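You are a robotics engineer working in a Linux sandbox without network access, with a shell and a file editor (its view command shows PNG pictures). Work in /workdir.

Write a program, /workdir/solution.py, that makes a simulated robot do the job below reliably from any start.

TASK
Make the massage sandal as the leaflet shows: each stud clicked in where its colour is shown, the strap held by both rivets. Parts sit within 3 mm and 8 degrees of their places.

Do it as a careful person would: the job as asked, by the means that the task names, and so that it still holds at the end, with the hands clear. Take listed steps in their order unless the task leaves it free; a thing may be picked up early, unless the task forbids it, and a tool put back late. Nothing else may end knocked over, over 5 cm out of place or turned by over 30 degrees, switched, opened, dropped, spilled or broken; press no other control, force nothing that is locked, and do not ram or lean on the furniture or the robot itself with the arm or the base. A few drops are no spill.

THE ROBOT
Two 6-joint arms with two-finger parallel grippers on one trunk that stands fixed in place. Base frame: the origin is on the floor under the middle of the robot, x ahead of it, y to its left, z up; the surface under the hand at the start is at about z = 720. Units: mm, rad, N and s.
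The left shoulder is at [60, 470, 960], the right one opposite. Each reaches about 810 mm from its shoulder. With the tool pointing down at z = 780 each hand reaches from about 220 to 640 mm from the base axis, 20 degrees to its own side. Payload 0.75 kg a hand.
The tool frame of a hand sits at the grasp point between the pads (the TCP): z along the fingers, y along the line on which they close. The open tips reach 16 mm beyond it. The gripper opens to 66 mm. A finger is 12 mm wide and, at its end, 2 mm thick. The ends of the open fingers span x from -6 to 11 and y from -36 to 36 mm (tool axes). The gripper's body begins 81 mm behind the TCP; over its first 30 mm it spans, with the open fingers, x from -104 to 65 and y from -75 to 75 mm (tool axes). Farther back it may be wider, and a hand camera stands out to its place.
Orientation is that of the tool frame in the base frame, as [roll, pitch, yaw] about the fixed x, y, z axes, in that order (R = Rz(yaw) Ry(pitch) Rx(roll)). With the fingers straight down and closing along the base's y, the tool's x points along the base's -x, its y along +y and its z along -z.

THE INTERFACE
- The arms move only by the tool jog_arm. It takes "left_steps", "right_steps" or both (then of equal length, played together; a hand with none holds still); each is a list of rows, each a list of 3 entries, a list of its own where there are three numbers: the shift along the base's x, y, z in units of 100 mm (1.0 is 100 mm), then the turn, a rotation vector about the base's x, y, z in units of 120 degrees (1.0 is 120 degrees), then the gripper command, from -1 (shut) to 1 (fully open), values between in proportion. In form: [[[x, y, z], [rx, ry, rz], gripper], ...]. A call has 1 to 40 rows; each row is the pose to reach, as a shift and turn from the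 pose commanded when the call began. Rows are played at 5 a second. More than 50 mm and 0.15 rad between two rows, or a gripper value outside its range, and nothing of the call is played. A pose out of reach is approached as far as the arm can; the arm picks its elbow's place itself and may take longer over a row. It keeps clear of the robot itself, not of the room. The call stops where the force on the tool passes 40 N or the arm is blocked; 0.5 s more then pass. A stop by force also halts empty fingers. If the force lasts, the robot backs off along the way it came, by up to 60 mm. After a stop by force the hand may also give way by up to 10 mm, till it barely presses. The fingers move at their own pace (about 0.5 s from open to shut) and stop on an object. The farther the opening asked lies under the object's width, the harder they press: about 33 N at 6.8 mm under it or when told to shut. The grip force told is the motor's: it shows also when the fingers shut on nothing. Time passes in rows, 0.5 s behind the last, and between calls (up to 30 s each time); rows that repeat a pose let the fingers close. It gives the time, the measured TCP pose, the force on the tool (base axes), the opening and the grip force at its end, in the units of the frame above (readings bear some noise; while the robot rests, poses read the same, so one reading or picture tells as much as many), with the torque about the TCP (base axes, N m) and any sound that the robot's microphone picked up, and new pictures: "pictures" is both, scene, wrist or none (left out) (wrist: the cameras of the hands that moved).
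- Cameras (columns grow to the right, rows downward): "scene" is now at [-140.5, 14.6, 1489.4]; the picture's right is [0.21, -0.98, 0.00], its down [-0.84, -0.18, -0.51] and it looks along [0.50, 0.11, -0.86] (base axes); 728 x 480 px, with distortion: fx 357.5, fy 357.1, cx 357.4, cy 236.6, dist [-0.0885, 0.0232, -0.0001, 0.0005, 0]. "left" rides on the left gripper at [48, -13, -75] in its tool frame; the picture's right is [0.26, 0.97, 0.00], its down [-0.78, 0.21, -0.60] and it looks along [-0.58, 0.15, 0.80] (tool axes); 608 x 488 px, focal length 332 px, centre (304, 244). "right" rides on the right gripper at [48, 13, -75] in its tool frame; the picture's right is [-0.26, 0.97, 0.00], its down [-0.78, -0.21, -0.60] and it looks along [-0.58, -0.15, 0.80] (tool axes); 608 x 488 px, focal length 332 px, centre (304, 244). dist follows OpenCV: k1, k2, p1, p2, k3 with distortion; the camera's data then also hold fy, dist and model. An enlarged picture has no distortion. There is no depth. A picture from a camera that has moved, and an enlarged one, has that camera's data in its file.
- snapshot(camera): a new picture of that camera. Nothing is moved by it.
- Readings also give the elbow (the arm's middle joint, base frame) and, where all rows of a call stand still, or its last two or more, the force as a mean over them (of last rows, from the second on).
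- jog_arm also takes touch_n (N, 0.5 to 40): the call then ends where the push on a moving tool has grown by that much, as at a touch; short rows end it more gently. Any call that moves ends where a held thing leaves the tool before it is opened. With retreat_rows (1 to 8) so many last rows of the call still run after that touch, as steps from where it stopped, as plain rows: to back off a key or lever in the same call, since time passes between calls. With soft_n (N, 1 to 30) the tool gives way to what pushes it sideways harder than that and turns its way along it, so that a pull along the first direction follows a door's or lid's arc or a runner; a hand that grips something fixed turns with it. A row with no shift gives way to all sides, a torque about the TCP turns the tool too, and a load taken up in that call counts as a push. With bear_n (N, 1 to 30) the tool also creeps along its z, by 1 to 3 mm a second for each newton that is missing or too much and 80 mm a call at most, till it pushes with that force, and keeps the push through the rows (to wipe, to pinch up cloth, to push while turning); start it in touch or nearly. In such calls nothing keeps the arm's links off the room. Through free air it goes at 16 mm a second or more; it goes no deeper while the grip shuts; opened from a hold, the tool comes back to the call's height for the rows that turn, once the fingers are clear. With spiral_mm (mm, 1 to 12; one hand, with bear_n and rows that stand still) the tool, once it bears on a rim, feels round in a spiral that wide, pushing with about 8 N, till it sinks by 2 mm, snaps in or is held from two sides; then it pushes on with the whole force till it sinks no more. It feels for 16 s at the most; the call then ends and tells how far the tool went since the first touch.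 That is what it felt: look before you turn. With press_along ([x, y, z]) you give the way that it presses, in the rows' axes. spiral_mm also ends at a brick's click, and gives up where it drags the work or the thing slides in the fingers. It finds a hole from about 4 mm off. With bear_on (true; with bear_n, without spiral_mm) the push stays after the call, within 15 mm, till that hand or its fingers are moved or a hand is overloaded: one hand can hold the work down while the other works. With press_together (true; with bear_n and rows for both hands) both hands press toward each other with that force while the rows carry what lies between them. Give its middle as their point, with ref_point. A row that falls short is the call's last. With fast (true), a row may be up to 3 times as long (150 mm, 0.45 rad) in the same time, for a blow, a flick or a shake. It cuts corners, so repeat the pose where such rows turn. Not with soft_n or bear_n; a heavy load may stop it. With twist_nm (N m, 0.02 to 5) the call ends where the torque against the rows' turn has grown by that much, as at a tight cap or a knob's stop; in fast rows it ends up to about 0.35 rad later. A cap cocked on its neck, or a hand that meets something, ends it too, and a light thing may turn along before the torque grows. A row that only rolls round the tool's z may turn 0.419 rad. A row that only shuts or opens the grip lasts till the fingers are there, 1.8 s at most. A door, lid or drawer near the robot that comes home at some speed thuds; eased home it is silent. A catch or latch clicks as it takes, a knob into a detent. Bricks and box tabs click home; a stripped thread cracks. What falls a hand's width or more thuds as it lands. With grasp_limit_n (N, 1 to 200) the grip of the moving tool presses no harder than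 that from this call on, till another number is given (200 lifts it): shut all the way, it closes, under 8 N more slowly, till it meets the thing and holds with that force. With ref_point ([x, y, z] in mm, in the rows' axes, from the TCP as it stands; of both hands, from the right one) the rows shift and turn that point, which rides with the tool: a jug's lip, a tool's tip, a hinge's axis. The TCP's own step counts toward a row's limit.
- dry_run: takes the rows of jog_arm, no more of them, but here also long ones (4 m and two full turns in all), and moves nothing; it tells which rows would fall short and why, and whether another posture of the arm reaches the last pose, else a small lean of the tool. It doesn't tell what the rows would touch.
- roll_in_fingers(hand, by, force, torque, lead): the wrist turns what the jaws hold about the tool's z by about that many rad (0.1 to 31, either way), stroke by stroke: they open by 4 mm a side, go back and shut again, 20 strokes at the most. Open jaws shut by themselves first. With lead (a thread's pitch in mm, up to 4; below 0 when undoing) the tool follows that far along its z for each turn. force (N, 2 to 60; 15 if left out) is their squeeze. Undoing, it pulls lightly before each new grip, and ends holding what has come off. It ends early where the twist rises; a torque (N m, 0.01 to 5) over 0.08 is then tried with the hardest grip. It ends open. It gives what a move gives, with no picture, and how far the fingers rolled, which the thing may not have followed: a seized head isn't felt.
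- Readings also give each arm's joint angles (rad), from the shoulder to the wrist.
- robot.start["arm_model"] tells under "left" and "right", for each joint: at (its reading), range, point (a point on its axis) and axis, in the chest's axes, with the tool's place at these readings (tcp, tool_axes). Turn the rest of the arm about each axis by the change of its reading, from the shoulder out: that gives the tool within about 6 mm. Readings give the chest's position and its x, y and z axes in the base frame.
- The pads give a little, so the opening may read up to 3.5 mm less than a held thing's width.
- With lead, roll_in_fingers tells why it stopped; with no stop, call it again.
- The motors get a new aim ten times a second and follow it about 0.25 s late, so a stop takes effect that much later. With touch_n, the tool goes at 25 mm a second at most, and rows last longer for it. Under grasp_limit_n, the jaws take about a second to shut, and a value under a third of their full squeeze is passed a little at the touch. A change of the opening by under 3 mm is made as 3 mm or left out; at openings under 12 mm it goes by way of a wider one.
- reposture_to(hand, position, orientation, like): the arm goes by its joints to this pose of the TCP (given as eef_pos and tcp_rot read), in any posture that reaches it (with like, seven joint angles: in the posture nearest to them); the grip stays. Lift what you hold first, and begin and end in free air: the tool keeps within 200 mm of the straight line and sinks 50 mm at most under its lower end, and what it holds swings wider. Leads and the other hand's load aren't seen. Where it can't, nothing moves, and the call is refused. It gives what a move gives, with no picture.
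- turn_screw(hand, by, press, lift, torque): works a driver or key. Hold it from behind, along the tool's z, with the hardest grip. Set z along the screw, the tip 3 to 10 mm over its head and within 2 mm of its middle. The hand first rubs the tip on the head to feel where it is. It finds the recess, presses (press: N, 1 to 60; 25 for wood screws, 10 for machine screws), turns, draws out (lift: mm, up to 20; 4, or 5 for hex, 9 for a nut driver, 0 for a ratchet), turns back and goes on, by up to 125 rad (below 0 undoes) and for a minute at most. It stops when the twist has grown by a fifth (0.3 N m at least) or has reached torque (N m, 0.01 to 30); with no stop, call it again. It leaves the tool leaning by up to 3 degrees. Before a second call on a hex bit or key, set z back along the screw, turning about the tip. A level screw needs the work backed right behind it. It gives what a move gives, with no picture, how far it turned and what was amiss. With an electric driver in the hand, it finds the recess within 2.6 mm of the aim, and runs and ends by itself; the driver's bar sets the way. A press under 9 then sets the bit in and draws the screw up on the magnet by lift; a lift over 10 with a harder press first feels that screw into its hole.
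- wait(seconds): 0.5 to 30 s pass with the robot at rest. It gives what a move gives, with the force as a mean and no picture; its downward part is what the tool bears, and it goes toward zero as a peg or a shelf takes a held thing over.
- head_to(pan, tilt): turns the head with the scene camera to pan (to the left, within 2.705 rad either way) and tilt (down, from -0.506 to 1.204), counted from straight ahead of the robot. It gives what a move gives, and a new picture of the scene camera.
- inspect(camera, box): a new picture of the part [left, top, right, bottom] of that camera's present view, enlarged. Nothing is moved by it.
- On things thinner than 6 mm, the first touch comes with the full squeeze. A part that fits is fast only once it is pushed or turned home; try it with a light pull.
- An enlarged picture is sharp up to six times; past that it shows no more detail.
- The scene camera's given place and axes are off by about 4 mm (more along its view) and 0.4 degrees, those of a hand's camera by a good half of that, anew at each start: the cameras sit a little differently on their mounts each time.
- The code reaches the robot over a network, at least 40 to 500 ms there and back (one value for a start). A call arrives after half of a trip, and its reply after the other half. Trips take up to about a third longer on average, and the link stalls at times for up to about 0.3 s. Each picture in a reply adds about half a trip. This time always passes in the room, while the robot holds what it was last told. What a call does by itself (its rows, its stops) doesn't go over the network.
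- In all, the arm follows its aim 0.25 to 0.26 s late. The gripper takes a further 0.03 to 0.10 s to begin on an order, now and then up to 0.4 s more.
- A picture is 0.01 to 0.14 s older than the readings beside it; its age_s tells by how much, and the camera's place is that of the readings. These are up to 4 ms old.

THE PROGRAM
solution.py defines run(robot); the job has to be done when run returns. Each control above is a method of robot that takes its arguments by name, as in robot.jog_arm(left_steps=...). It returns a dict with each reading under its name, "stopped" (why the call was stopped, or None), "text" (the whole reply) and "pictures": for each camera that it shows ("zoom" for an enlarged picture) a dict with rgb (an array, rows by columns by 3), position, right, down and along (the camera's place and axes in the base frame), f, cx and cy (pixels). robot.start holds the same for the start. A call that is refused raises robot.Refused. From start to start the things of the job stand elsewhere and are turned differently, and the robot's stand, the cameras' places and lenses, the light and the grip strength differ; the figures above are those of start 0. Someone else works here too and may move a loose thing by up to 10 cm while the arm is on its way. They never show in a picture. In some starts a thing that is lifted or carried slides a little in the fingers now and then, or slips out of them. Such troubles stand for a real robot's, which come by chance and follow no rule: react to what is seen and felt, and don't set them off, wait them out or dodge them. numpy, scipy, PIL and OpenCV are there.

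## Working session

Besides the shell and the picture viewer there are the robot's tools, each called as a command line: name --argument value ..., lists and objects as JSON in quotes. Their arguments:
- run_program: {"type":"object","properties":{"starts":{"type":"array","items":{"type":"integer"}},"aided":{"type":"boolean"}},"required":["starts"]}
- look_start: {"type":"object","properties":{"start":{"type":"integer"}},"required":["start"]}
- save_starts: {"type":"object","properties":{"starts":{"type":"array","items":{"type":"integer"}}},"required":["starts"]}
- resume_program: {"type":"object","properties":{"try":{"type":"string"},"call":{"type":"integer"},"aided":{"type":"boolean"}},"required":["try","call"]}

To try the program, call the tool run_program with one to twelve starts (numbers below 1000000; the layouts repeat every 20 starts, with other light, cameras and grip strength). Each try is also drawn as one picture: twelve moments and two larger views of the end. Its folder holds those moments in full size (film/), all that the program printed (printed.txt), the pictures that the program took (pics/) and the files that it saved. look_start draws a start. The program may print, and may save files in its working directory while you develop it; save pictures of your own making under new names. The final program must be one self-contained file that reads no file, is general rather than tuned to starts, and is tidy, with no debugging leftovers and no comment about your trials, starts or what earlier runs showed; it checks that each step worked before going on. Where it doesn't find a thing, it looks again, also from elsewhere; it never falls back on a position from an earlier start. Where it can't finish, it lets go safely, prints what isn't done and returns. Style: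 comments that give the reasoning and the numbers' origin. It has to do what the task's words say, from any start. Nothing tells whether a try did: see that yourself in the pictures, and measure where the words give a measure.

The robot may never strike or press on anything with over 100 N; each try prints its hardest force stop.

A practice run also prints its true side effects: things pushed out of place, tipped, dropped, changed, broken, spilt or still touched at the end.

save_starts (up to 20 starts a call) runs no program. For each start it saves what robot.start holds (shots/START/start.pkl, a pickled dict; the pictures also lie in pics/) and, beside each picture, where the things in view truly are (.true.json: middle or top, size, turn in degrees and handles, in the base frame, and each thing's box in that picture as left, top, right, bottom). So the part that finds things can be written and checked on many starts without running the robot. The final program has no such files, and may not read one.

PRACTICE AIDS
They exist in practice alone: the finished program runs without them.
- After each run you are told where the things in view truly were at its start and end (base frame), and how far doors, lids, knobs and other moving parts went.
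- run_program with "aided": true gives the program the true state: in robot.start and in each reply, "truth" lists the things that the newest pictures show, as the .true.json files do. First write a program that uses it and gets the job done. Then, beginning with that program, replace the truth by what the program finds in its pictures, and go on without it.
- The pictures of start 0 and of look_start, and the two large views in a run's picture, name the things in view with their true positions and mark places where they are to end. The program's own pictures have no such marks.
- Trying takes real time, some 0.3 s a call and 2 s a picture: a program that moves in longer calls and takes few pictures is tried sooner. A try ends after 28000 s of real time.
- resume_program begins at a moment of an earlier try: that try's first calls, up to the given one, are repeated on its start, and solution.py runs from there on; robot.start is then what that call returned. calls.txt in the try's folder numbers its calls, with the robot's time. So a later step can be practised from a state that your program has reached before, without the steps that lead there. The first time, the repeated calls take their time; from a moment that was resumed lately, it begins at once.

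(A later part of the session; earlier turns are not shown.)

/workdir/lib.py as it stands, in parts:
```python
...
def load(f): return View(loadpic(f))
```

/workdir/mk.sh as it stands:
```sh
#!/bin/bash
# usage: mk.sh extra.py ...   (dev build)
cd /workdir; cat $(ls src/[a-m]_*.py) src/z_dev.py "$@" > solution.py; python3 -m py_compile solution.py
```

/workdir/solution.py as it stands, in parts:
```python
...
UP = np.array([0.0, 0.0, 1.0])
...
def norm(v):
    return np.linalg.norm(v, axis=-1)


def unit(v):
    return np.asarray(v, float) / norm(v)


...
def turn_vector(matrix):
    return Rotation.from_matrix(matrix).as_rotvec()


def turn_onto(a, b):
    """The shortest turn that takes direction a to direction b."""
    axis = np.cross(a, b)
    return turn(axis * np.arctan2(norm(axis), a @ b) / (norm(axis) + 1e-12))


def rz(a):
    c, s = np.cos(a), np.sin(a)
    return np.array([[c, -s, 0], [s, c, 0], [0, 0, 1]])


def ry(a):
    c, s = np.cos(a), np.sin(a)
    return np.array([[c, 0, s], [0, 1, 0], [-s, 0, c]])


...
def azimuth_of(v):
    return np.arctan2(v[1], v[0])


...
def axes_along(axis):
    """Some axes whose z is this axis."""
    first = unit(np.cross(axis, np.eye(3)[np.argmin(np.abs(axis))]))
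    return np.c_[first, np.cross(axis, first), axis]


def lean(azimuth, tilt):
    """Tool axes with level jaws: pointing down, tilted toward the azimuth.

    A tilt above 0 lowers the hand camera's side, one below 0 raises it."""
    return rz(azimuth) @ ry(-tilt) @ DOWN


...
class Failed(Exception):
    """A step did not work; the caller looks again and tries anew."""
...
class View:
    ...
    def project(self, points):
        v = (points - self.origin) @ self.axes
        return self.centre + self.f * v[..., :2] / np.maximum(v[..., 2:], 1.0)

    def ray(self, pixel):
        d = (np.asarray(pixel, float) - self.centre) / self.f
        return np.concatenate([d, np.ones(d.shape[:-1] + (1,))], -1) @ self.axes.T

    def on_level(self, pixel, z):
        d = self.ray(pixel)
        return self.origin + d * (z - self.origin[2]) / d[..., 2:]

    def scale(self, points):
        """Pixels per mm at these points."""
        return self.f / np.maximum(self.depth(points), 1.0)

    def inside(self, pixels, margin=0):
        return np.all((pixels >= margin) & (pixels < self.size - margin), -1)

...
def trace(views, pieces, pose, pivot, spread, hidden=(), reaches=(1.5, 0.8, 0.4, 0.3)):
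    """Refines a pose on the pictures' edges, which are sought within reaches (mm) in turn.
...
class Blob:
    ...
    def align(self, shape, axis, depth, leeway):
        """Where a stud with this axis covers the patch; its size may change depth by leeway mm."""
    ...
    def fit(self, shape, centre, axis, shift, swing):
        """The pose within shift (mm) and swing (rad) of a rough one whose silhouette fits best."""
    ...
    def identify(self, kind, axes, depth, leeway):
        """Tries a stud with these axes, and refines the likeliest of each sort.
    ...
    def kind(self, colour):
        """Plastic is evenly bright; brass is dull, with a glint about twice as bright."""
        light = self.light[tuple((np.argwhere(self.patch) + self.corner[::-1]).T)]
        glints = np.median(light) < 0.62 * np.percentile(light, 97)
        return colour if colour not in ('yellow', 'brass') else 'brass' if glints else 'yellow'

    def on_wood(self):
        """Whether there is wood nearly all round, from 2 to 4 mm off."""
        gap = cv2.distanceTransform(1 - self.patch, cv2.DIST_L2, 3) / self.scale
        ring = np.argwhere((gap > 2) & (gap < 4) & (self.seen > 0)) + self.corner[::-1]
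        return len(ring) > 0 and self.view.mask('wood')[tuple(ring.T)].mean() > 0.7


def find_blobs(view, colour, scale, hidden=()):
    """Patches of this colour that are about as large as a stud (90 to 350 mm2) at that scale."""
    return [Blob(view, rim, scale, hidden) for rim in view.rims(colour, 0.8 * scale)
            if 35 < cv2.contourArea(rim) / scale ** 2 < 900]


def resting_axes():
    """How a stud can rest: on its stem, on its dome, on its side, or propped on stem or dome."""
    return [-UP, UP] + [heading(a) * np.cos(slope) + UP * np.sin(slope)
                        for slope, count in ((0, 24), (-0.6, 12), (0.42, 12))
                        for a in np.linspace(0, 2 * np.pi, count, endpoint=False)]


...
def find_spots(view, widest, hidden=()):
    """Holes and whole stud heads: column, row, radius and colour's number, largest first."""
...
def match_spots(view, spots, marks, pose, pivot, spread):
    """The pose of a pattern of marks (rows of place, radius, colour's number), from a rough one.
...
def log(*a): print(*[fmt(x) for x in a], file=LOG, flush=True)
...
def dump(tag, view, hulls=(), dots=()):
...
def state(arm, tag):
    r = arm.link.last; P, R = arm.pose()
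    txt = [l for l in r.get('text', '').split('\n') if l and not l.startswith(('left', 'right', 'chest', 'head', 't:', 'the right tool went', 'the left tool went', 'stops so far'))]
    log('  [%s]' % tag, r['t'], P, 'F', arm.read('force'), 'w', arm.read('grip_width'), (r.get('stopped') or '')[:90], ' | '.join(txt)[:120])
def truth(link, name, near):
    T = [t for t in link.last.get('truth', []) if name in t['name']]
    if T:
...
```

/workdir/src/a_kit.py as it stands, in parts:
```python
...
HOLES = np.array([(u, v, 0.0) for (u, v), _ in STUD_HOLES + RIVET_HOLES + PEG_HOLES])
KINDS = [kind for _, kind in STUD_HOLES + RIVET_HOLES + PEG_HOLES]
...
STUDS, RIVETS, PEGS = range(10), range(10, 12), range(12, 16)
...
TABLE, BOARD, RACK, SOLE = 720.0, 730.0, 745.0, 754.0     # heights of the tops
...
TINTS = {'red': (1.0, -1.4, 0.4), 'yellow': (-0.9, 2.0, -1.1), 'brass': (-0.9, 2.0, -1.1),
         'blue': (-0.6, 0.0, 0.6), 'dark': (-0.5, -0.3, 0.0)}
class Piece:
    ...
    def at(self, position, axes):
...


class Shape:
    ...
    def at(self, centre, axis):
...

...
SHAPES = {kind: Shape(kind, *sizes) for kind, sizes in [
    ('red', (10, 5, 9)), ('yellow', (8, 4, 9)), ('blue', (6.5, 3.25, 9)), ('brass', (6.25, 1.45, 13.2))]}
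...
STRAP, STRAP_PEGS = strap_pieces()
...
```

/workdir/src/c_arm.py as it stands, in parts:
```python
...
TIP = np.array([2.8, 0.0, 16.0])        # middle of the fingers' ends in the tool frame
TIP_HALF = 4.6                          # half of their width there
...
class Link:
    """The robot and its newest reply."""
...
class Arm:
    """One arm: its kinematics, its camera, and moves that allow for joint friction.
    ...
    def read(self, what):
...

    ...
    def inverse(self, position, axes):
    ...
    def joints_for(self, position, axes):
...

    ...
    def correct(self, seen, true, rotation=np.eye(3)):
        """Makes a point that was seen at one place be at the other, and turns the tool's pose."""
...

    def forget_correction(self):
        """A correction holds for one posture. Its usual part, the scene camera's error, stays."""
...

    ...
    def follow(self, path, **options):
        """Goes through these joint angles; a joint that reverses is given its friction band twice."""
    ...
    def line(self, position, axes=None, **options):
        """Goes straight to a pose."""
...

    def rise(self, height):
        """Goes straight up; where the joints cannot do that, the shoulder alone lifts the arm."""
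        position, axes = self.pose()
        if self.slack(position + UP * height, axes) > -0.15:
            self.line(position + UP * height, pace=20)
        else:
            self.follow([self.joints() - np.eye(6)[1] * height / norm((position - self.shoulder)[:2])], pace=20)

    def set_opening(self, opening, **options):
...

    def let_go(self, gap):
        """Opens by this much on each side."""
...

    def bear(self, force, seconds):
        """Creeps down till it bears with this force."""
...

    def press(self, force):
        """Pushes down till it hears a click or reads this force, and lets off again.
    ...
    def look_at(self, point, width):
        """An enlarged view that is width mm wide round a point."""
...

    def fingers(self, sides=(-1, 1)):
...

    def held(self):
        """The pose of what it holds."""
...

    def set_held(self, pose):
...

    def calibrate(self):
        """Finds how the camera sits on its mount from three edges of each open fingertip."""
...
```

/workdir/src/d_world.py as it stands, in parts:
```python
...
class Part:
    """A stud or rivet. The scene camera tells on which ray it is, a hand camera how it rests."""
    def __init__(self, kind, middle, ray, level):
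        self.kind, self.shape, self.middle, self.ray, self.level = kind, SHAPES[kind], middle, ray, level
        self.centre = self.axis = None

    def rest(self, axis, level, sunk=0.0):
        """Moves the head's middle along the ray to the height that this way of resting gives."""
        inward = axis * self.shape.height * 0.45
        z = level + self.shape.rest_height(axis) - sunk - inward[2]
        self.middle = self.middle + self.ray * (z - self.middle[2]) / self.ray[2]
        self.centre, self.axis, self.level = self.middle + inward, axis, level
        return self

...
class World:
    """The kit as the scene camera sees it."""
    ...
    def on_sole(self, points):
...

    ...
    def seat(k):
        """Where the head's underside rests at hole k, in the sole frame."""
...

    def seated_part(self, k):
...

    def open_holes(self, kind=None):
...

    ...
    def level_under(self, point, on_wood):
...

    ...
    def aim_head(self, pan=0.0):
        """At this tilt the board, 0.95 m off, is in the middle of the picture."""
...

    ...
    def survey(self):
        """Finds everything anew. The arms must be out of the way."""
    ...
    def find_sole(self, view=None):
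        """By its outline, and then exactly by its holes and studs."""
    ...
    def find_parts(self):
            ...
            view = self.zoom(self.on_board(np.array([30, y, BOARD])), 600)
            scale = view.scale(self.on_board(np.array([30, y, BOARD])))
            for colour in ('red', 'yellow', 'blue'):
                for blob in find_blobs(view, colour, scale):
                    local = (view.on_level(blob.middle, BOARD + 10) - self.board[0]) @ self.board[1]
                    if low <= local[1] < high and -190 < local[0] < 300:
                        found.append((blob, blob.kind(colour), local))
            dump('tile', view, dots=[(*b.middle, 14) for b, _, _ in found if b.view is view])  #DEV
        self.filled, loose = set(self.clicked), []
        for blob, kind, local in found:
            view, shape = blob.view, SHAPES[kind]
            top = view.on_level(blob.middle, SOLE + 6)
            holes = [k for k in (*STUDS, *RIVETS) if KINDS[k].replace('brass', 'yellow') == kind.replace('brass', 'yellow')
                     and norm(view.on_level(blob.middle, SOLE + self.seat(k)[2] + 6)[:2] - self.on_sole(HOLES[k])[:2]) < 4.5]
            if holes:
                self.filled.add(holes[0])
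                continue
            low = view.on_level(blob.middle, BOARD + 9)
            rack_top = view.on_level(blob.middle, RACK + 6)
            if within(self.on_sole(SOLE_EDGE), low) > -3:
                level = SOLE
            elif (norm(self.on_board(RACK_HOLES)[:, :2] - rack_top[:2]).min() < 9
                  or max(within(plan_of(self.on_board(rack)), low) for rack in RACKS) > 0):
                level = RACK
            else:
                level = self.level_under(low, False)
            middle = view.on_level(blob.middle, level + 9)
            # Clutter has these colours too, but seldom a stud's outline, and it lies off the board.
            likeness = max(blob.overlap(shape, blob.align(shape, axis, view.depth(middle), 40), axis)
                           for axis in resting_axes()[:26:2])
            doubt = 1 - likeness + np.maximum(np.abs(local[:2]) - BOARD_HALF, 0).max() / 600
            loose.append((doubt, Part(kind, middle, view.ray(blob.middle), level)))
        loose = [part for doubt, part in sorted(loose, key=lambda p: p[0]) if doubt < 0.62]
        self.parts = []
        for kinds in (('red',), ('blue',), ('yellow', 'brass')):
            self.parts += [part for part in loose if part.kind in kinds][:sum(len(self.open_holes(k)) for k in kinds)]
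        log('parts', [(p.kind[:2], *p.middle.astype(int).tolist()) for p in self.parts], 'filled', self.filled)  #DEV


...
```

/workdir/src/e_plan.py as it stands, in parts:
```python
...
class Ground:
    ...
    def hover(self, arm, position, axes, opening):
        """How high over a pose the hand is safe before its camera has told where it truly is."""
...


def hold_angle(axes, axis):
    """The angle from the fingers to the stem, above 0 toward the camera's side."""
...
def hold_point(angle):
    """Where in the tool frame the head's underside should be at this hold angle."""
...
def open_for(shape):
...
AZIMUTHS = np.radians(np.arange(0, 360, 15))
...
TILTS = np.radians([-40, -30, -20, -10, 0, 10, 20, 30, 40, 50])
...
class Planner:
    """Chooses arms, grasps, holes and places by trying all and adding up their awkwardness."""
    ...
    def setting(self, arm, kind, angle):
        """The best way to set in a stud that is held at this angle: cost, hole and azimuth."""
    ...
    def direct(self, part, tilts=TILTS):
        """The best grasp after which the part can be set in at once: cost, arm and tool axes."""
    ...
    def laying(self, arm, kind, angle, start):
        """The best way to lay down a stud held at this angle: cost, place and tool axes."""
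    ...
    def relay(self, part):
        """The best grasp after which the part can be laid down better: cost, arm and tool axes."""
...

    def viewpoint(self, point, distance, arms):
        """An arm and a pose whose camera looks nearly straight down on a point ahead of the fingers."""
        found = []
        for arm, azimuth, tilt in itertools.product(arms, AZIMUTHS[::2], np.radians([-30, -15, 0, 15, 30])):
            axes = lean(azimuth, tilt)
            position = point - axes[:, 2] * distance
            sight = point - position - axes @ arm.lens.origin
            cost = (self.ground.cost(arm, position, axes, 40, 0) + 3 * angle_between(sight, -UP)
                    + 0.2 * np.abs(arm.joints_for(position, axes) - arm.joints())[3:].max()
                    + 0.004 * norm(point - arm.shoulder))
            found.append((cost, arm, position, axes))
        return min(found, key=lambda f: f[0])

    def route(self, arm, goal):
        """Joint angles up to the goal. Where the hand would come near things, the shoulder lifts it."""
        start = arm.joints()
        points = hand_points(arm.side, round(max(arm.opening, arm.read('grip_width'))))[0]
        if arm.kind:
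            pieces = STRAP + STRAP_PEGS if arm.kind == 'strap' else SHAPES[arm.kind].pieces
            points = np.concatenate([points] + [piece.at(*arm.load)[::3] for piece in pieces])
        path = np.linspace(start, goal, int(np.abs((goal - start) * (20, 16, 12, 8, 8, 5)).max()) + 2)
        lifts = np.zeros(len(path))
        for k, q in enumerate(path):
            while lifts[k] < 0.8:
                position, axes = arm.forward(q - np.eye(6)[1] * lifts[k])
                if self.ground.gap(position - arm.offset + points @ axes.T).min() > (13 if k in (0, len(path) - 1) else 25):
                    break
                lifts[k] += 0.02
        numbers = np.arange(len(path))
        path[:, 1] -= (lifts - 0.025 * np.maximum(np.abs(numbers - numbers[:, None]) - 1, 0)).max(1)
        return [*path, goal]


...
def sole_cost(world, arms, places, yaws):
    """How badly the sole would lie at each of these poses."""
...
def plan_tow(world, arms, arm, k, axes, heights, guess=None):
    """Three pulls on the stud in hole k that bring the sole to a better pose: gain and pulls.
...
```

View /workdir/runs/002_start1/pics/007_zoom.png

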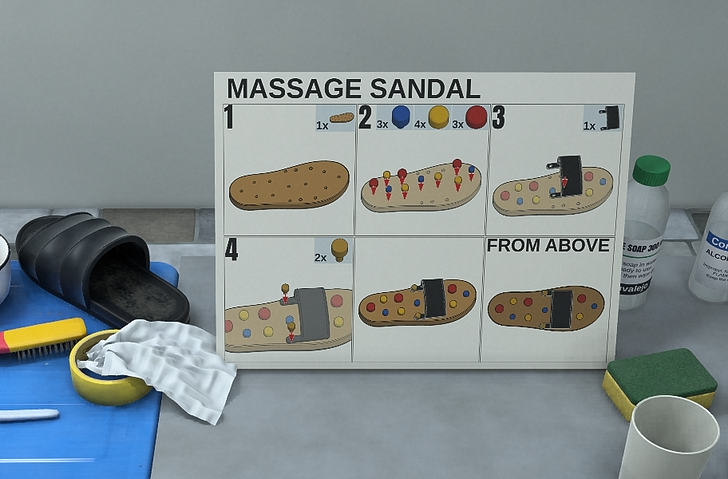

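View /workdir/runs/002_start1/pics/012_zoom.png

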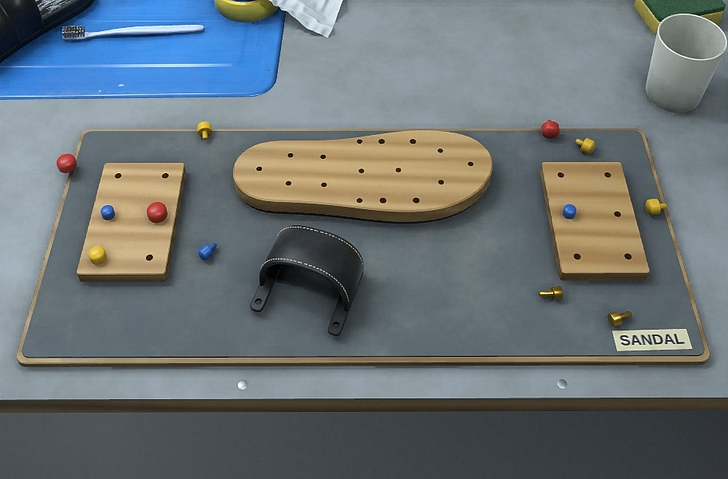

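```bash
cd /workdir; python3 - <<'EOF'
import re
p='src/c_arm.py'; s=open(p).read()
s=s.replace('''    def rise(self, height):''','''    def place_of(self, point):
        """Where a point of the tool frame is."""
        position, axes = self.pose()
        return position + axes @ point

    def bring(self, point, target, axes, tolerance, **options):
        """Brings a point of the tool frame to the target, in as many moves as friction makes needed."""
        self.line(target - axes @ point, axes, **options)
        for _ in range(3):
            miss = target - self.place_of(point)
            log('      miss', miss)  #DEV
            if norm(miss * (1, 1, 0.6)) < tolerance:
                break
            self.line(self.pose()[0] + miss, **options)

    def rise(self, height):''')
s=s.replace('''        position, axes = self.pose()
        return position + axes @ self.load[0], axes @ self.load[1]
''','''        return self.place_of(self.load[0]), self.pose()[1] @ self.load[1]
''')
open(p,'w').write(s)

p='src/d_world.py'; s=open(p).read()
s=s.replace('''        self.filled, loose = set(self.clicked), []
''','''        filled, loose = set(self.clicked), []
''')
s=s.replace('''            top = view.on_level(blob.middle, SOLE + 6)
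            holes = [k for k in (*STUDS, *RIVETS) if KINDS[k].replace('brass', 'yellow') == kind.replace('brass', 'yellow')
                     and norm(view.on_level(blob.middle, SOLE + self.seat(k)[2] + 6)[:2] - self.on_sole(HOLES[k])[:2]) < 4.5]
            if holes:
                self.filled.add(holes[0])
                continue
''','''            holes = {k for k in self.filled if TINTS[KINDS[k]] == TINTS[kind] and norm(
                view.on_level(blob.middle, SOLE + self.seat(k)[2] + 6)[:2] - self.on_sole(HOLES[k])[:2]) < 8}
            if holes:
                filled |= holes
                continue
''')
s=s.replace('''            loose.append((doubt, Part(kind, middle, view.ray(blob.middle), level)))
        loose = [part for doubt, part in sorted(loose, key=lambda p: p[0]) if doubt < 0.62]
        self.parts = []
''','''            # What is known of a part holds as long as it has not moved.
            same = [part for part in self.parts if TINTS[part.kind] == TINTS[kind]
                    and norm(view.project(part.middle) - blob.middle) < 2 * blob.scale]
            loose.append((doubt, same[0] if same else Part(kind, middle, view.ray(blob.middle), level)))
        loose = [part for doubt, part in sorted(loose, key=lambda p: p[0]) if doubt < 0.62]
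        self.filled, self.parts = filled, []
''')
s=s.replace('''        self.centre = self.axis = None

    def rest''','''        self.centre = self.axis = None
        self.failures = 0

    def rest''')
s=s.replace('''        self.kind, self.shape, self.middle, self.ray, self.level = kind, SHAPES[kind], middle, ray, level
''','''        self.kind, self.middle, self.ray, self.level = kind, middle, ray, level
''')
s=s.replace('''    def rest(self, axis, level, sunk=0.0):''','''    @property
    def shape(self):
        return SHAPES[self.kind]

    def rest(self, axis, level, sunk=0.0):''')
open(p,'w').write(s)
EOF
cat > src/f_skills.py <<'EOF'


# ---------------------------------------------------------------- skills
class Hands:
    """What the arms can do with the kit. A skill that does not work raises Failed."""

    def __init__(self, robot):
        self.link = Link(robot)
        self.arms = [Arm(self.link, name) for name in ('left', 'right')]
        self.world = World(self.link)

    def planner(self, *without):
        for arm in self.arms:
            arm.forget_correction()
        return Planner(self.world, self.arms, without)

    # -------------------------------------------------------- getting about
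    def park(self, arm):
        """Beside its own shoulder a hand hides nothing from the scene camera or the other hand."""
        if not arm.parked:
            goal = arm.inverse(np.array([230.0, 640 * arm.side, 1000]), lean(0.8 * arm.side, 0))
            arm.follow([goal] if self.world.sole is None else self.planner().route(arm, goal))
            arm.parked = True

    def travel(self, arm, position, axes, planner):
        for other in self.arms:
            if other is not arm:
                self.park(other)
        arm.forget_correction()
        arm.follow(planner.route(arm, arm.joints_for(position, axes)))
        log('    arrived', arm.name, arm.pose()[0] - position, np.degrees(turn_vector(arm.pose()[1] @ axes.T)))  #DEV
        if norm(arm.pose()[0] - position) > 10:
            arm.line(position, axes)

    def retreat(self):
        """After a failure: lets go of what is not to be carried, and rises."""
        for arm in self.arms:
            if not arm.parked:
                if not arm.kind and arm.opening == 0:
                    arm.let_go(4)
                if arm.pose()[0][2] < SOLE + 130:
                    arm.rise(45)

    # -------------------------------------------------------- looking with a hand
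    def blob_of(self, arm, part):
        """The patch in the hand's camera that is nearest to where a part should be."""
        point, width = part.middle, 110
        for _ in range(2):
            view = arm.look_at(point, width)
            blobs = find_blobs(view, part.kind, view.scale(point), arm.fingers())
            if not blobs:
                dump('noblob', view)  #DEV
                width = 170
                continue
            blob = min(blobs, key=lambda b: norm(b.middle - view.project(point)))
            if view.inside(blob.rim, 3).all():
                return blob
            point = view.origin + view.ray(blob.middle) * view.depth(point)
        raise Failed('a %s part is not where it was' % part.kind)

    def examine(self, part):
        """Looks at a part from above to learn what it is and how it rests."""
        world, planner = self.world, self.planner()
        cost, arm, position, axes = planner.viewpoint(part.middle, 100, [a for a in self.arms if not a.kind])
        if cost == np.inf:
            raise Failed('a %s part is out of reach' % part.kind)
        arm.opening = 40
        self.travel(arm, position, axes, planner)
        blob = self.blob_of(arm, part)
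        part.kind = blob.kind(part.kind)
        flaw, centre, axis = blob.identify(part.kind, resting_axes(), blob.view.depth(part.middle), 20)
        dump('examine %s %.2f' % (part.kind, flaw), blob.view, part.shape.at(centre, axis))  #DEV
        if flaw > 2.5:
            raise Failed('what looked like a %s part is none' % part.kind)
        if abs(axis[2]) > 0.95 or abs(axis[2]) < 0.2:
            axis = unit(axis * ((0, 0, 1) if abs(axis[2]) > 0.5 else (1, 1, 0)))
        level = world.level_under(part.middle, blob.on_wood())
        sunk = level > BOARD and axis[2] == -1
        part.rest(axis, level, part.shape.stem * sunk)
        log('examine', part.kind, flaw, part.centre, axis, level, 'seen-off', centre - part.centre, truth(self.link, part.kind, part.centre))  #DEV
        for k in world.open_holes(part.kind) if sunk else ():
            if norm((world.on_sole(HOLES[k]) - part.centre)[:2]) < 8 and (k in STUDS or world.strap_seated):
                world.parts.remove(part)
                world.filled.add(k)

    def sight_part(self, arm, part, first):
        """Corrects the arm's pose by a part, and the part's heading by what is seen."""
        shape, centre, axis = part.shape, part.centre, part.axis
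        if first:
            blob = self.blob_of(arm, part)
            view, centre = blob.view, blob.align(shape, axis, blob.view.depth(part.middle), 12)
            centre, axis = blob.fit(shape, centre, axis, 4, 0.06)
        else:
            view = arm.look_at(part.middle, 55)
        (centre, axes), shown, good = trace([view], shape.pieces, (centre, axes_along(axis)), centre,
                                            np.r_[np.full(3, 4 if first else 1.5), 0.04, 0.04, 1e-3],
                                            arm.fingers(), (2.5, 1.5, 0.8, 0.4, 0.3))
        dump('part', view, arm.fingers())  #DEV
        log('    part', centre - part.centre, axes[:, 2], shown, good)  #DEV
        if good.sum() < max(0.25 * shown.sum(), 15):
            raise Failed('the %s part does not look as it should' % part.kind)
        arm.correct(centre - axes[:, 2] * 4, part.centre - part.axis * 4)
        if abs(part.axis[2]) < 0.95:
            part.axis = rz(azimuth_of(axes[:, 2]) - azimuth_of(part.axis)) @ part.axis

    def sight_held(self, arm, view=None):
        """Finds how a part sits in the fingers. They centre it, but it may slide and swing."""
        shape, (centre, axes) = SHAPES[arm.kind], arm.held()
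        view = view or arm.look_at(centre + axes[:, 2] * 2, 50)
        tool = arm.pose()[1]
        near = arm.fingers([-arm.side])
        fits = []
        for swing in (0, 0.25, -0.25, 0.5, -0.5):
            angle = hold_angle(tool, axes[:, 2]) + swing
            middle = arm.place_of((arm.load[0] - arm.load[1][:, 2] * 5) * (1, 0, 1))
            start = tool @ ry(angle)
            fits.append(trace([view], shape.pieces, (middle + start[:, 2] * 5, start), middle,
                              (1.5, 0.3, 1.5, 0.025, 0.12, 1e-3), near, (2.5, 1.5, 0.8, 0.4, 0.3)))
            pose, shown, good = max(fits, key=lambda f: f[2].sum())
            if good.sum() > 0.6 * shown.sum():
                break
        arm.set_held(pose)
        dump('held', view, near)  #DEV
        log('    held', arm.load[0], np.degrees(hold_angle(tool, pose[1][:, 2])), arm.load[1][1, 2], shown, good, len(fits))  #DEV
        if good.sum() < 0.25 * shown.sum():
            raise Failed('the %s part in the hand does not look as it should' % arm.kind)

    def sight_sole(self, arm, local, first, close=None):
        """Corrects the arm's pose by the holes and studs round a point of the sole."""
        world, point, view = self.world, self.world.on_sole(local), arm.look()
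        marks, pieces = world.marks()
        hidden = arm.fingers() + [piece.at(*arm.held()) for piece in pieces_of(arm.kind)]
        if world.strap_seated:
            hidden += [piece.at(*world.sole) for piece in STRAP]
        pose, spread = world.sole, (1.5, 1.5, 1.5, 0.015, 0.015, 0.015)
        if first:
            spots = find_spots(view, 2 * int(7 * view.scale(point)) + 1, hidden)
            pose, seen = match_spots(view, spots, marks, pose, point, (8, 8, 8, 0.05, 0.05, 0.05))
            log('    spots', len(spots), seen)  #DEV
            if len(seen) < 3:
                dump('nosole', view, dots=spots)  #DEV
                raise Failed('the sole is not where it was')
        pose, shown, good = trace([view] + [close] * bool(close), pieces, pose, pose[0] + pose[1] @ local, spread,
                                  hidden, (2, 1.2, 0.6, 0.4))
        dump('sole', view, hidden[:2])  #DEV
        log('    sole', pose[0] + pose[1] @ local - point, np.degrees(turn_vector(pose[1] @ world.sole[1].T)), shown.sum(), good.sum())  #DEV
        if good.sum() < max(0.3 * shown.sum(), 25):
            raise Failed('the sole does not look as it should')
        arm.correct(pose[0] + pose[1] @ local, point, world.sole[1] @ pose[1].T)

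    # -------------------------------------------------------- studs and rivets
    def grip(self, arm, part, axes, planner):
        """Comes down over a part, looking as it goes, and shuts the fingers on its head."""
        point, planned = hold_point(hold_angle(axes, part.axis)), part.axis
        arm.opening = open_for(part.shape)
        height = planner.ground.hover(arm, part.centre - axes @ point, axes, arm.opening)
        self.travel(arm, part.centre - axes @ point + UP * height, axes, planner)
        self.sight_part(arm, part, True)
        for height in (14, 0, 0, 0):
            aligned = rz(azimuth_of(part.axis) - azimuth_of(planned)) @ axes
            arm.bring(point, part.centre + UP * height, aligned, 3 if height else 0.8, pace=15)
            self.sight_part(arm, part, False)
            miss = aligned.T @ (part.centre - arm.place_of(point))
            log('    grip miss', miss)  #DEV
            if norm(miss * (1, 0.5, 0.8)) < 1.1:
                break
        arm.set_held((part.centre, axes_along(part.axis)))
        arm.set_opening(0)
        arm.width = arm.read('grip_width')
        state(arm, 'shut')  #DEV
        # The pads give, so the opening reads up to 3.5 mm less than the head is wide.
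        if not -4 < arm.width - 2 * part.shape.radius < 1.5:
            raise Failed('the fingers missed the head of a %s part' % part.kind)

    def pick(self, arm, part, axes):
        try:
            self.grip(arm, part, axes, self.planner(part))
        finally:
            self.world.parts.remove(part)       # whatever came of it, it may have moved
        arm.kind = part.kind
        arm.rise(45)
        self.sight_held(arm)

    def lay(self, arm, place, axes):
        """Lays the part in the hand down on the board."""
        planner = self.planner()
        position = place.centre - axes @ arm.load[0]
        self.travel(arm, position + UP * 45, axes, planner)
        arm.line(position + UP * 14, axes)
        arm.bear(2, 2.5)
        state(arm, 'laid')  #DEV
        arm.let_go(5)
        arm.rise(45)

    def set_in(self, arm, k, azimuth):
        """Puts the part in the hand into hole k and presses it home."""
        world, shape, planner = self.world, SHAPES[arm.kind], self.planner()
        mouth, clicks = world.on_sole(world.seat(k)), self.link.clicks

        def tip():
            return arm.load[0] + arm.load[1][:, 2] * shape.stem

        def upright():
            axes = lean(azimuth, hold_angle(np.eye(3), arm.load[1][:, 2]))
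            return turn_onto(axes @ arm.load[1][:, 2], -UP) @ axes

        def sight(height):
            close = arm.look_at(mouth + UP * (height / 2 + 5), 50 + height)
            self.sight_held(arm, close)
            self.sight_sole(arm, world.seat(k), False, close)
            dump('close', close)  #DEV
            log('    tip', arm.place_of(tip()) - mouth, arm.held()[1][:, 2])  #DEV
            return norm((arm.place_of(tip()) - mouth)[:2])

        def depth():
            return mouth[2] - arm.place_of(tip())[2]

        position = mouth - upright() @ arm.load[0]
        height = planner.ground.hover(arm, position, upright(), arm.width) + shape.stem
        self.travel(arm, position + UP * height, upright(), planner)
        self.sight_sole(arm, world.seat(k), True)
        # One camera tells depth worst, so after a miss it tries nearer and farther.
        for farther in (0, 0, 1.3, -1.3):
            arm.bring(tip(), mouth + UP * 13, upright(), 3, pace=15)
            sight(13)
            aim = mouth + unit((mouth - arm.place_of(arm.lens.origin)) * (1, 1, 0)) * farther
            for _ in range(3):
                arm.bring(tip(), aim + UP * 3, upright(), 0.6, pace=8)
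                if sight(3) < 0.9 + abs(farther):
                    break
            arm.line(arm.pose()[0] + aim - UP * 4.5 - arm.place_of(tip()), pace=3)
            state(arm, 'stroke %.1f' % depth())  #DEV
            if depth() < 3:
                arm.bear(3, 1.2)
                state(arm, 'bear %.1f' % depth())  #DEV
            if depth() > 3:
                break
            dump('missed', arm.look_at(mouth, 50))  #DEV
        else:
            raise Failed('the %s part does not go into its hole' % arm.kind)
        kind, arm.kind = arm.kind, None         # from here on it stays in the sole
        world.filled.add(k)
        if depth() < shape.stem - 2.5:
            arm.line(arm.pose()[0] - UP * (shape.stem - 1.5 - depth()), pace=3)
        arm.bear(3, 0.8)
        state(arm, 'seated %.1f' % depth())  #DEV
        # The head slides in the fingers at about 22 N, which reads as 26.
        if self.link.clicks > clicks or arm.press(26):
            world.clicked.add(k)
        log('SET', kind, k, k in world.clicked, depth(), truth(self.link, kind, mouth))  #DEV
        arm.let_go(3)
        arm.rise(45)

    def press_home(self, k):
        """Presses on the dome of a part that stands in hole k, with the fingers shut."""
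        world, planner = self.world, self.planner(k)
        local = world.seat(k) + UP * (SHAPES[KINDS[k]].height + 1)
        top = world.on_sole(local)
        cost, arm, point, axes = planner.pressing(top)
        if cost == np.inf:
            raise Failed('a %s part cannot be pressed home' % KINDS[k])
        arm.opening = 0
        height = planner.ground.hover(arm, top - axes @ point, axes, 0)
        self.travel(arm, top - axes @ point + UP * height, axes, planner)
        self.sight_sole(arm, local, True)
        for height in (14, 3):
            arm.bring(point, top + UP * height, axes, height / 4, pace=15)
            self.sight_sole(arm, local, False, arm.look_at(top, 60))
        arm.bring(point, top + UP * 2, axes, 0.8, pace=8)
        clicks = self.link.clicks
        arm.bear(3, 1.2)
        state(arm, 'dome %.1f' % (arm.place_of(point) - top)[2])  #DEV
        # Push fits take up to 25 N; a call stops by itself at 40 N.
        if self.link.clicks > clicks or arm.press(36):
            world.clicked.add(k)
        log('PRESSED', k, k in world.clicked, truth(self.link, KINDS[k], top))  #DEV
        arm.rise(45)
        if k not in world.clicked:
            raise Failed('a %s part did not click' % KINDS[k])

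    def tow(self, arm, k, axes, pulls):
        """Draws the sole along by the stud in hole k, and looks after each pull how it has followed."""
        world = self.world
        self.grip(arm, world.seated_part(k), axes, self.planner(k))
        heights = world.heights(['sole'])
        for _ in range(8):
            pulls = [pull for pull in pulls if abs(pull) > 4]
            if not pulls:
                break
            pull = pulls[0] * min(1, 70 / abs(pulls[0]))
            arm.line(arm.pose()[0] + (pull.real, pull.imag, 0), pace=8)
            state(arm, 'pulled %s' % np.round(pulls))  #DEV
            world.find_sole()
            guess = [pull for pull in [pulls[0] - pull] + pulls[1:] if abs(pull) > 4]
            gain, pulls = plan_tow(world, self.arms, arm, k, axes, heights, (guess + [0] * 3)[:3])
            if gain < 0.5:
                break
        arm.let_go(4)
        arm.rise(45)
EOF
cat > src/g_main.py <<'EOF'


# ---------------------------------------------------------------- the job
class Job(Hands):
    """Does the leaflet's steps in their order, and looks at the kit anew before each move."""

    def __init__(self, robot):
        super().__init__(robot)
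        self.failures = 0       # since the last step that worked
        self.tows = 0

    def begin(self):
        for arm in self.arms:
            self.park(arm)
            for _ in range(3):
                if arm.calibrate():
                    break
                # Its fingers may show better against another ground.
                arm.line(arm.pose()[0] + (40, -60 * arm.side, 0))
        self.world.aim_head()

    def look(self):
        for arm in self.arms:
            self.park(arm)
        self.world.survey()

    def step(self):
        """Does the next thing to do. Returns whether all is done."""
        world = self.world
        self.look()
        for arm in self.arms:
            if arm.kind:
                self.use(arm)
                return False
        for k in world.filled - world.clicked:
            self.press_home(k)
            return False
        if world.clicked and self.tows < 5 and self.improve_sole():
            return False
        if not set(STUDS) <= world.clicked:
            self.fetch(('red', 'yellow', 'blue'))
            return False
        return True

    def improve_sole(self):
        """Tows the sole to where both arms reach it well, if that gains enough."""
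        world, plans = self.world, []
        if sole_cost(world, self.arms, np.array([complex(*world.sole[0][:2])]), azimuth_of(world.sole[1])[:1]) < 2:
            return False
        heights = world.heights(['sole'])
        for k in world.clicked & set(STUDS):
            grasps = list(self.planner(k).grasps(world.seated_part(k), TILTS[3:8]))
            for arm in self.arms:
                cost, _, axes = min((g for g in grasps if g[1] is arm), key=lambda g: g[0], default=(np.inf,) * 3)
                if cost < np.inf:
                    gain, pulls = plan_tow(world, self.arms, arm, k, axes, heights)
                    plans.append((gain - 0.3 * cost, arm, k, axes, pulls))
        gain, *plan = max(plans, key=lambda p: p[0], default=(0,))
        log('tow?', gain, [(round(p[0], 1), p[1].name, p[2]) for p in plans])  #DEV
        if gain < 1.5:
            return False
        self.tows += 1
        self.tow(*plan)
        return True

    def fetch(self, kinds):
        """Picks the part that is best taken next, and uses it."""
        world = self.world
        unknown = [part for part in world.parts if part.axis is None and part.failures < 2]
        for part in sorted(unknown, key=lambda part: part.middle[1]):
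            try:
                self.examine(part)
            except Failed as failure:
                log('FAILED', failure)  #DEV
                part.failures += 1
        if world.filled - world.clicked:
            return
        options = []
        for part in world.parts:
            if part.kind in kinds and part.axis is not None and world.open_holes(part.kind):
                planner = self.planner(part)
                cost, arm, axes = planner.direct(part)
                if cost > 8 and world.clicked:
                    other = planner.relay(part)
                    if other[0] + 3 < cost:
                        cost, arm, axes = other[0] + 3, *other[1:]
                # A hand that leans far needs room, so such parts go in while the sole is empty.
                options.append((cost - 5 * (bool(world.clicked) and part.axis[2] > -0.9), arm, part, axes))
        log('options', [(o[2].kind[:2], round(o[0], 1)) for o in options])  #DEV
        cost, arm, part, axes = min(options, key=lambda o: o[0], default=(np.inf, None, None, None))
        if cost == np.inf:
            raise Failed('no part that is still needed can be taken')
        log('PICK', arm.name, part.kind, part.centre, part.axis, 'tool', axes[:, 2], 'angle', np.degrees(hold_angle(axes, part.axis)))  #DEV
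        self.pick(arm, part, axes)
        self.use(arm)

    def use(self, arm):
        """Sets the part in the hand in, or else lays it down so that it can be taken better."""
        planner, angle = self.planner(), hold_angle(np.eye(3), arm.load[1][:, 2])
        cost, k, azimuth = planner.setting(arm, arm.kind, angle)
        log('USE', arm.kind, np.degrees(angle), cost, k, azimuth)  #DEV
        if cost < np.inf:
            return self.set_in(arm, k, azimuth)
        cost, place, axes = planner.laying(arm, arm.kind, angle, arm.pose()[0])
        if cost == np.inf:
            raise Failed('there is no place for the %s part' % arm.kind)
        log('LAY', cost, place.centre, place.axis, axes[:, 2])  #DEV
        self.lay(arm, place, axes)


def run(robot):
    job = Job(robot)
    job.begin()
    for _ in range(STEPS):
        try:
            log('--- step', job.link.last['t'], time.process_time())  #DEV
            if job.step():
                break
            job.failures = 0
        except Failed as failure:
            log('FAILED', failure)  #DEV
            job.failures += 1
            if job.failures > 3:
                break
            job.retreat()
        except Exception:  #DEV
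            log(traceback.format_exc()); break  #DEV
    log('clicked', job.world.clicked)  #DEV
EOF
python3 - <<'EOF'
p='/workdir/src/e_plan.py'; s=open(p).read()
s=s.replace('''    def viewpoint(self''','''    def pressing(self, top):
        """The best way to press on a dome with shut fingers: cost, arm, point of the tool and its axes."""
        found = []
        for arm, azimuth, tilt in itertools.product(self.arms, AZIMUTHS, TILTS[2:]):
            axes, point = lean(azimuth, tilt), TIP + (TIP_HALF * np.clip(tilt / 0.3, -1, 1), 0, 0)
            found.append((self.ground.cost(arm, top - axes @ point, axes, 0) + 4 * abs(tilt), arm, point, axes))
        return min(found, key=lambda f: f[0])

    def viewpoint(self''')
s=s.replace('''        if arm.kind:
            pieces = STRAP + STRAP_PEGS if arm.kind == 'strap' else SHAPES[arm.kind].pieces
            points = np.concatenate([points] + [piece.at(*arm.load)[::3] for piece in pieces])
''','''        points = np.concatenate([points] + [piece.at(*arm.load)[::3] for piece in pieces_of(arm.kind)])
''')
open(p,'w').write(s)
p='/workdir/src/a_kit.py'; s=open(p).read()
s+='''

def pieces_of(kind):
    return [] if kind is None else STRAP + STRAP_PEGS if kind == 'strap' else SHAPES[kind].pieces
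'''
open(p,'w').write(s)
EOF
echo 'STEPS = 3' > exp/s3.py; ./mk.sh exp/s3.py; wc -l solution.py; cat t_world.py
```

```text
1941 solution.py
# offline: a fake link that crops the saved wide picture (low resolution), only to catch errors
from lib import *
class Fake:
    last={}
    def __init__(s,r): s.r=r
    def call(s,c,**k):
        p=loadpic(s.r+'/pics/002_scene.png')
        if c=='head_to': return {'pictures':{'scene':p}}
        l,t,r,b=k['box']; z=728/(r-l); K=np.array([[p['f'],0,p['cx']],[0,p['f'],p['cy']],[0,0,1]]); N=np.array([[p['f']*z,0,(p['cx']-l)*z],[0,p['f']*z,(p['cy']-t)*z],[0,0,1]])
        if z>2.5:
            c=View(p).on_level([(l+r)/2,(t+b)/2],730); return {'pictures':{'zoom':min([loadpic(s.r+'/pics/00%d_zoom.png'%k) for k in(4,5,6)],key=lambda q:norm(View(q).project(c)-[364,240]))}}
        return {'pictures':{'zoom':dict(p,rgb=cv2.undistort(p['rgb'],K,np.array(p['dist']),None,N),f=N[0,0],cx=N[0,2],cy=N[1,2])}}
for r in sorted(glob.glob('/workdir/runs/003_*')):
    f=Fake(r); f.last={'truth':json.load(open(r+'/truth.json'))}; w=World(f); w.aim_head(); t=time.time()
    try: w.survey()
    except Failed as e: log('FAILED',e)
    log(r[-2:],w.board[0],np.degrees(turn_vector(w.board[1]))[2],truth(f,'board',np.zeros(3)),len(w.parts),sum(p.kind=='brass' for p in w.parts),time.time()-t)
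```

run_program --starts '[1]' --aided true

```text
start 1: the program ran to its end; ended at 243 s after 139 calls; force stops 0; side effects: none; picture: runs/020_start1/film.png
truly, at the start (base frame, mm): wooden sandal sole middle [472.0, 0.0, 742.0], turned -90.0 degrees; black sandal strap middle [339.0, 54.0, 763.0], turned -18.0 degrees; large red massage stud middle [420.0, 210.0, 747.0], turned -90.0 degrees; medium yellow massage stud middle [370.0, 260.0, 746.0], turned -90.0 degrees; small blue massage stud middle [420.0, -210.0, 746.0], turned -90.0 degrees; large red massage stud middle [540.0, -210.0, 740.0], turned 88.0 degrees; medium yellow massage stud middle [537.0, 178.0, 738.0], turned -80.0 degrees; small blue massage stud middle [384.0, 155.0, 736.0], turned 49.0 degrees; medium yellow massage stud middle [517.0, -245.0, 738.0], turned -35.0 degrees; large red massage stud middle [488.0, 319.0, 741.0], turned 81.0 degrees; medium yellow massage stud middle [434.0, -305.0, 738.0], turned 5.0 degrees; small blue massage stud middle [420.0, 260.0, 746.0], turned -90.0 degrees; brass rivet middle [335.0, -180.0, 736.0], turned 5.0 degrees; brass rivet middle [310.0, -242.0, 736.0], turned 19.0 degrees; grey work board middle [410.0, 0.0, 732.0], turned -90.0 degrees
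truly, at the end (base frame, mm): wooden sandal sole middle [414.0, -43.0, 742.0], turned -114.0 degrees; black sandal strap middle [339.0, 54.0, 763.0], turned -18.0 degrees; medium yellow massage stud middle [370.0, 260.0, 746.0], turned -90.0 degrees; small blue massage stud middle [374.0, -149.0, 755.0], turned 165.0 degrees; large red massage stud middle [540.0, -210.0, 740.0], turned 88.0 degrees; medium yellow massage stud middle [537.0, 178.0, 738.0], turned -80.0 degrees; small blue massage stud middle [338.0, 155.0, 737.0], turned 119.0 degrees; medium yellow massage stud middle [517.0, -245.0, 738.0], turned -35.0 degrees; medium yellow massage stud middle [434.0, -305.0, 738.0], turned 5.0 degrees; brass rivet middle [335.0, -180.0, 736.0], turned 5.0 degrees; brass rivet middle [310.0, -242.0, 736.0], turned 19.0 degrees; grey work board middle [410.0, 0.0, 732.0], turned -90.0 degrees; pale blue toothbrush middle [715.0, 291.0, 727.0], turned 95.0 degrees; white wipe middle [774.0, 109.0, 750.0], its own corners [[768.0, 187.0, 747.0], [707.0, 45.0, 721.0], [821.0, 21.0, 720.0], [792.0, 181.0, 744.0]], 58% lying open; yellow tape roll middle [780.0, 152.0, 735.0], turned -50.0 degrees
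```

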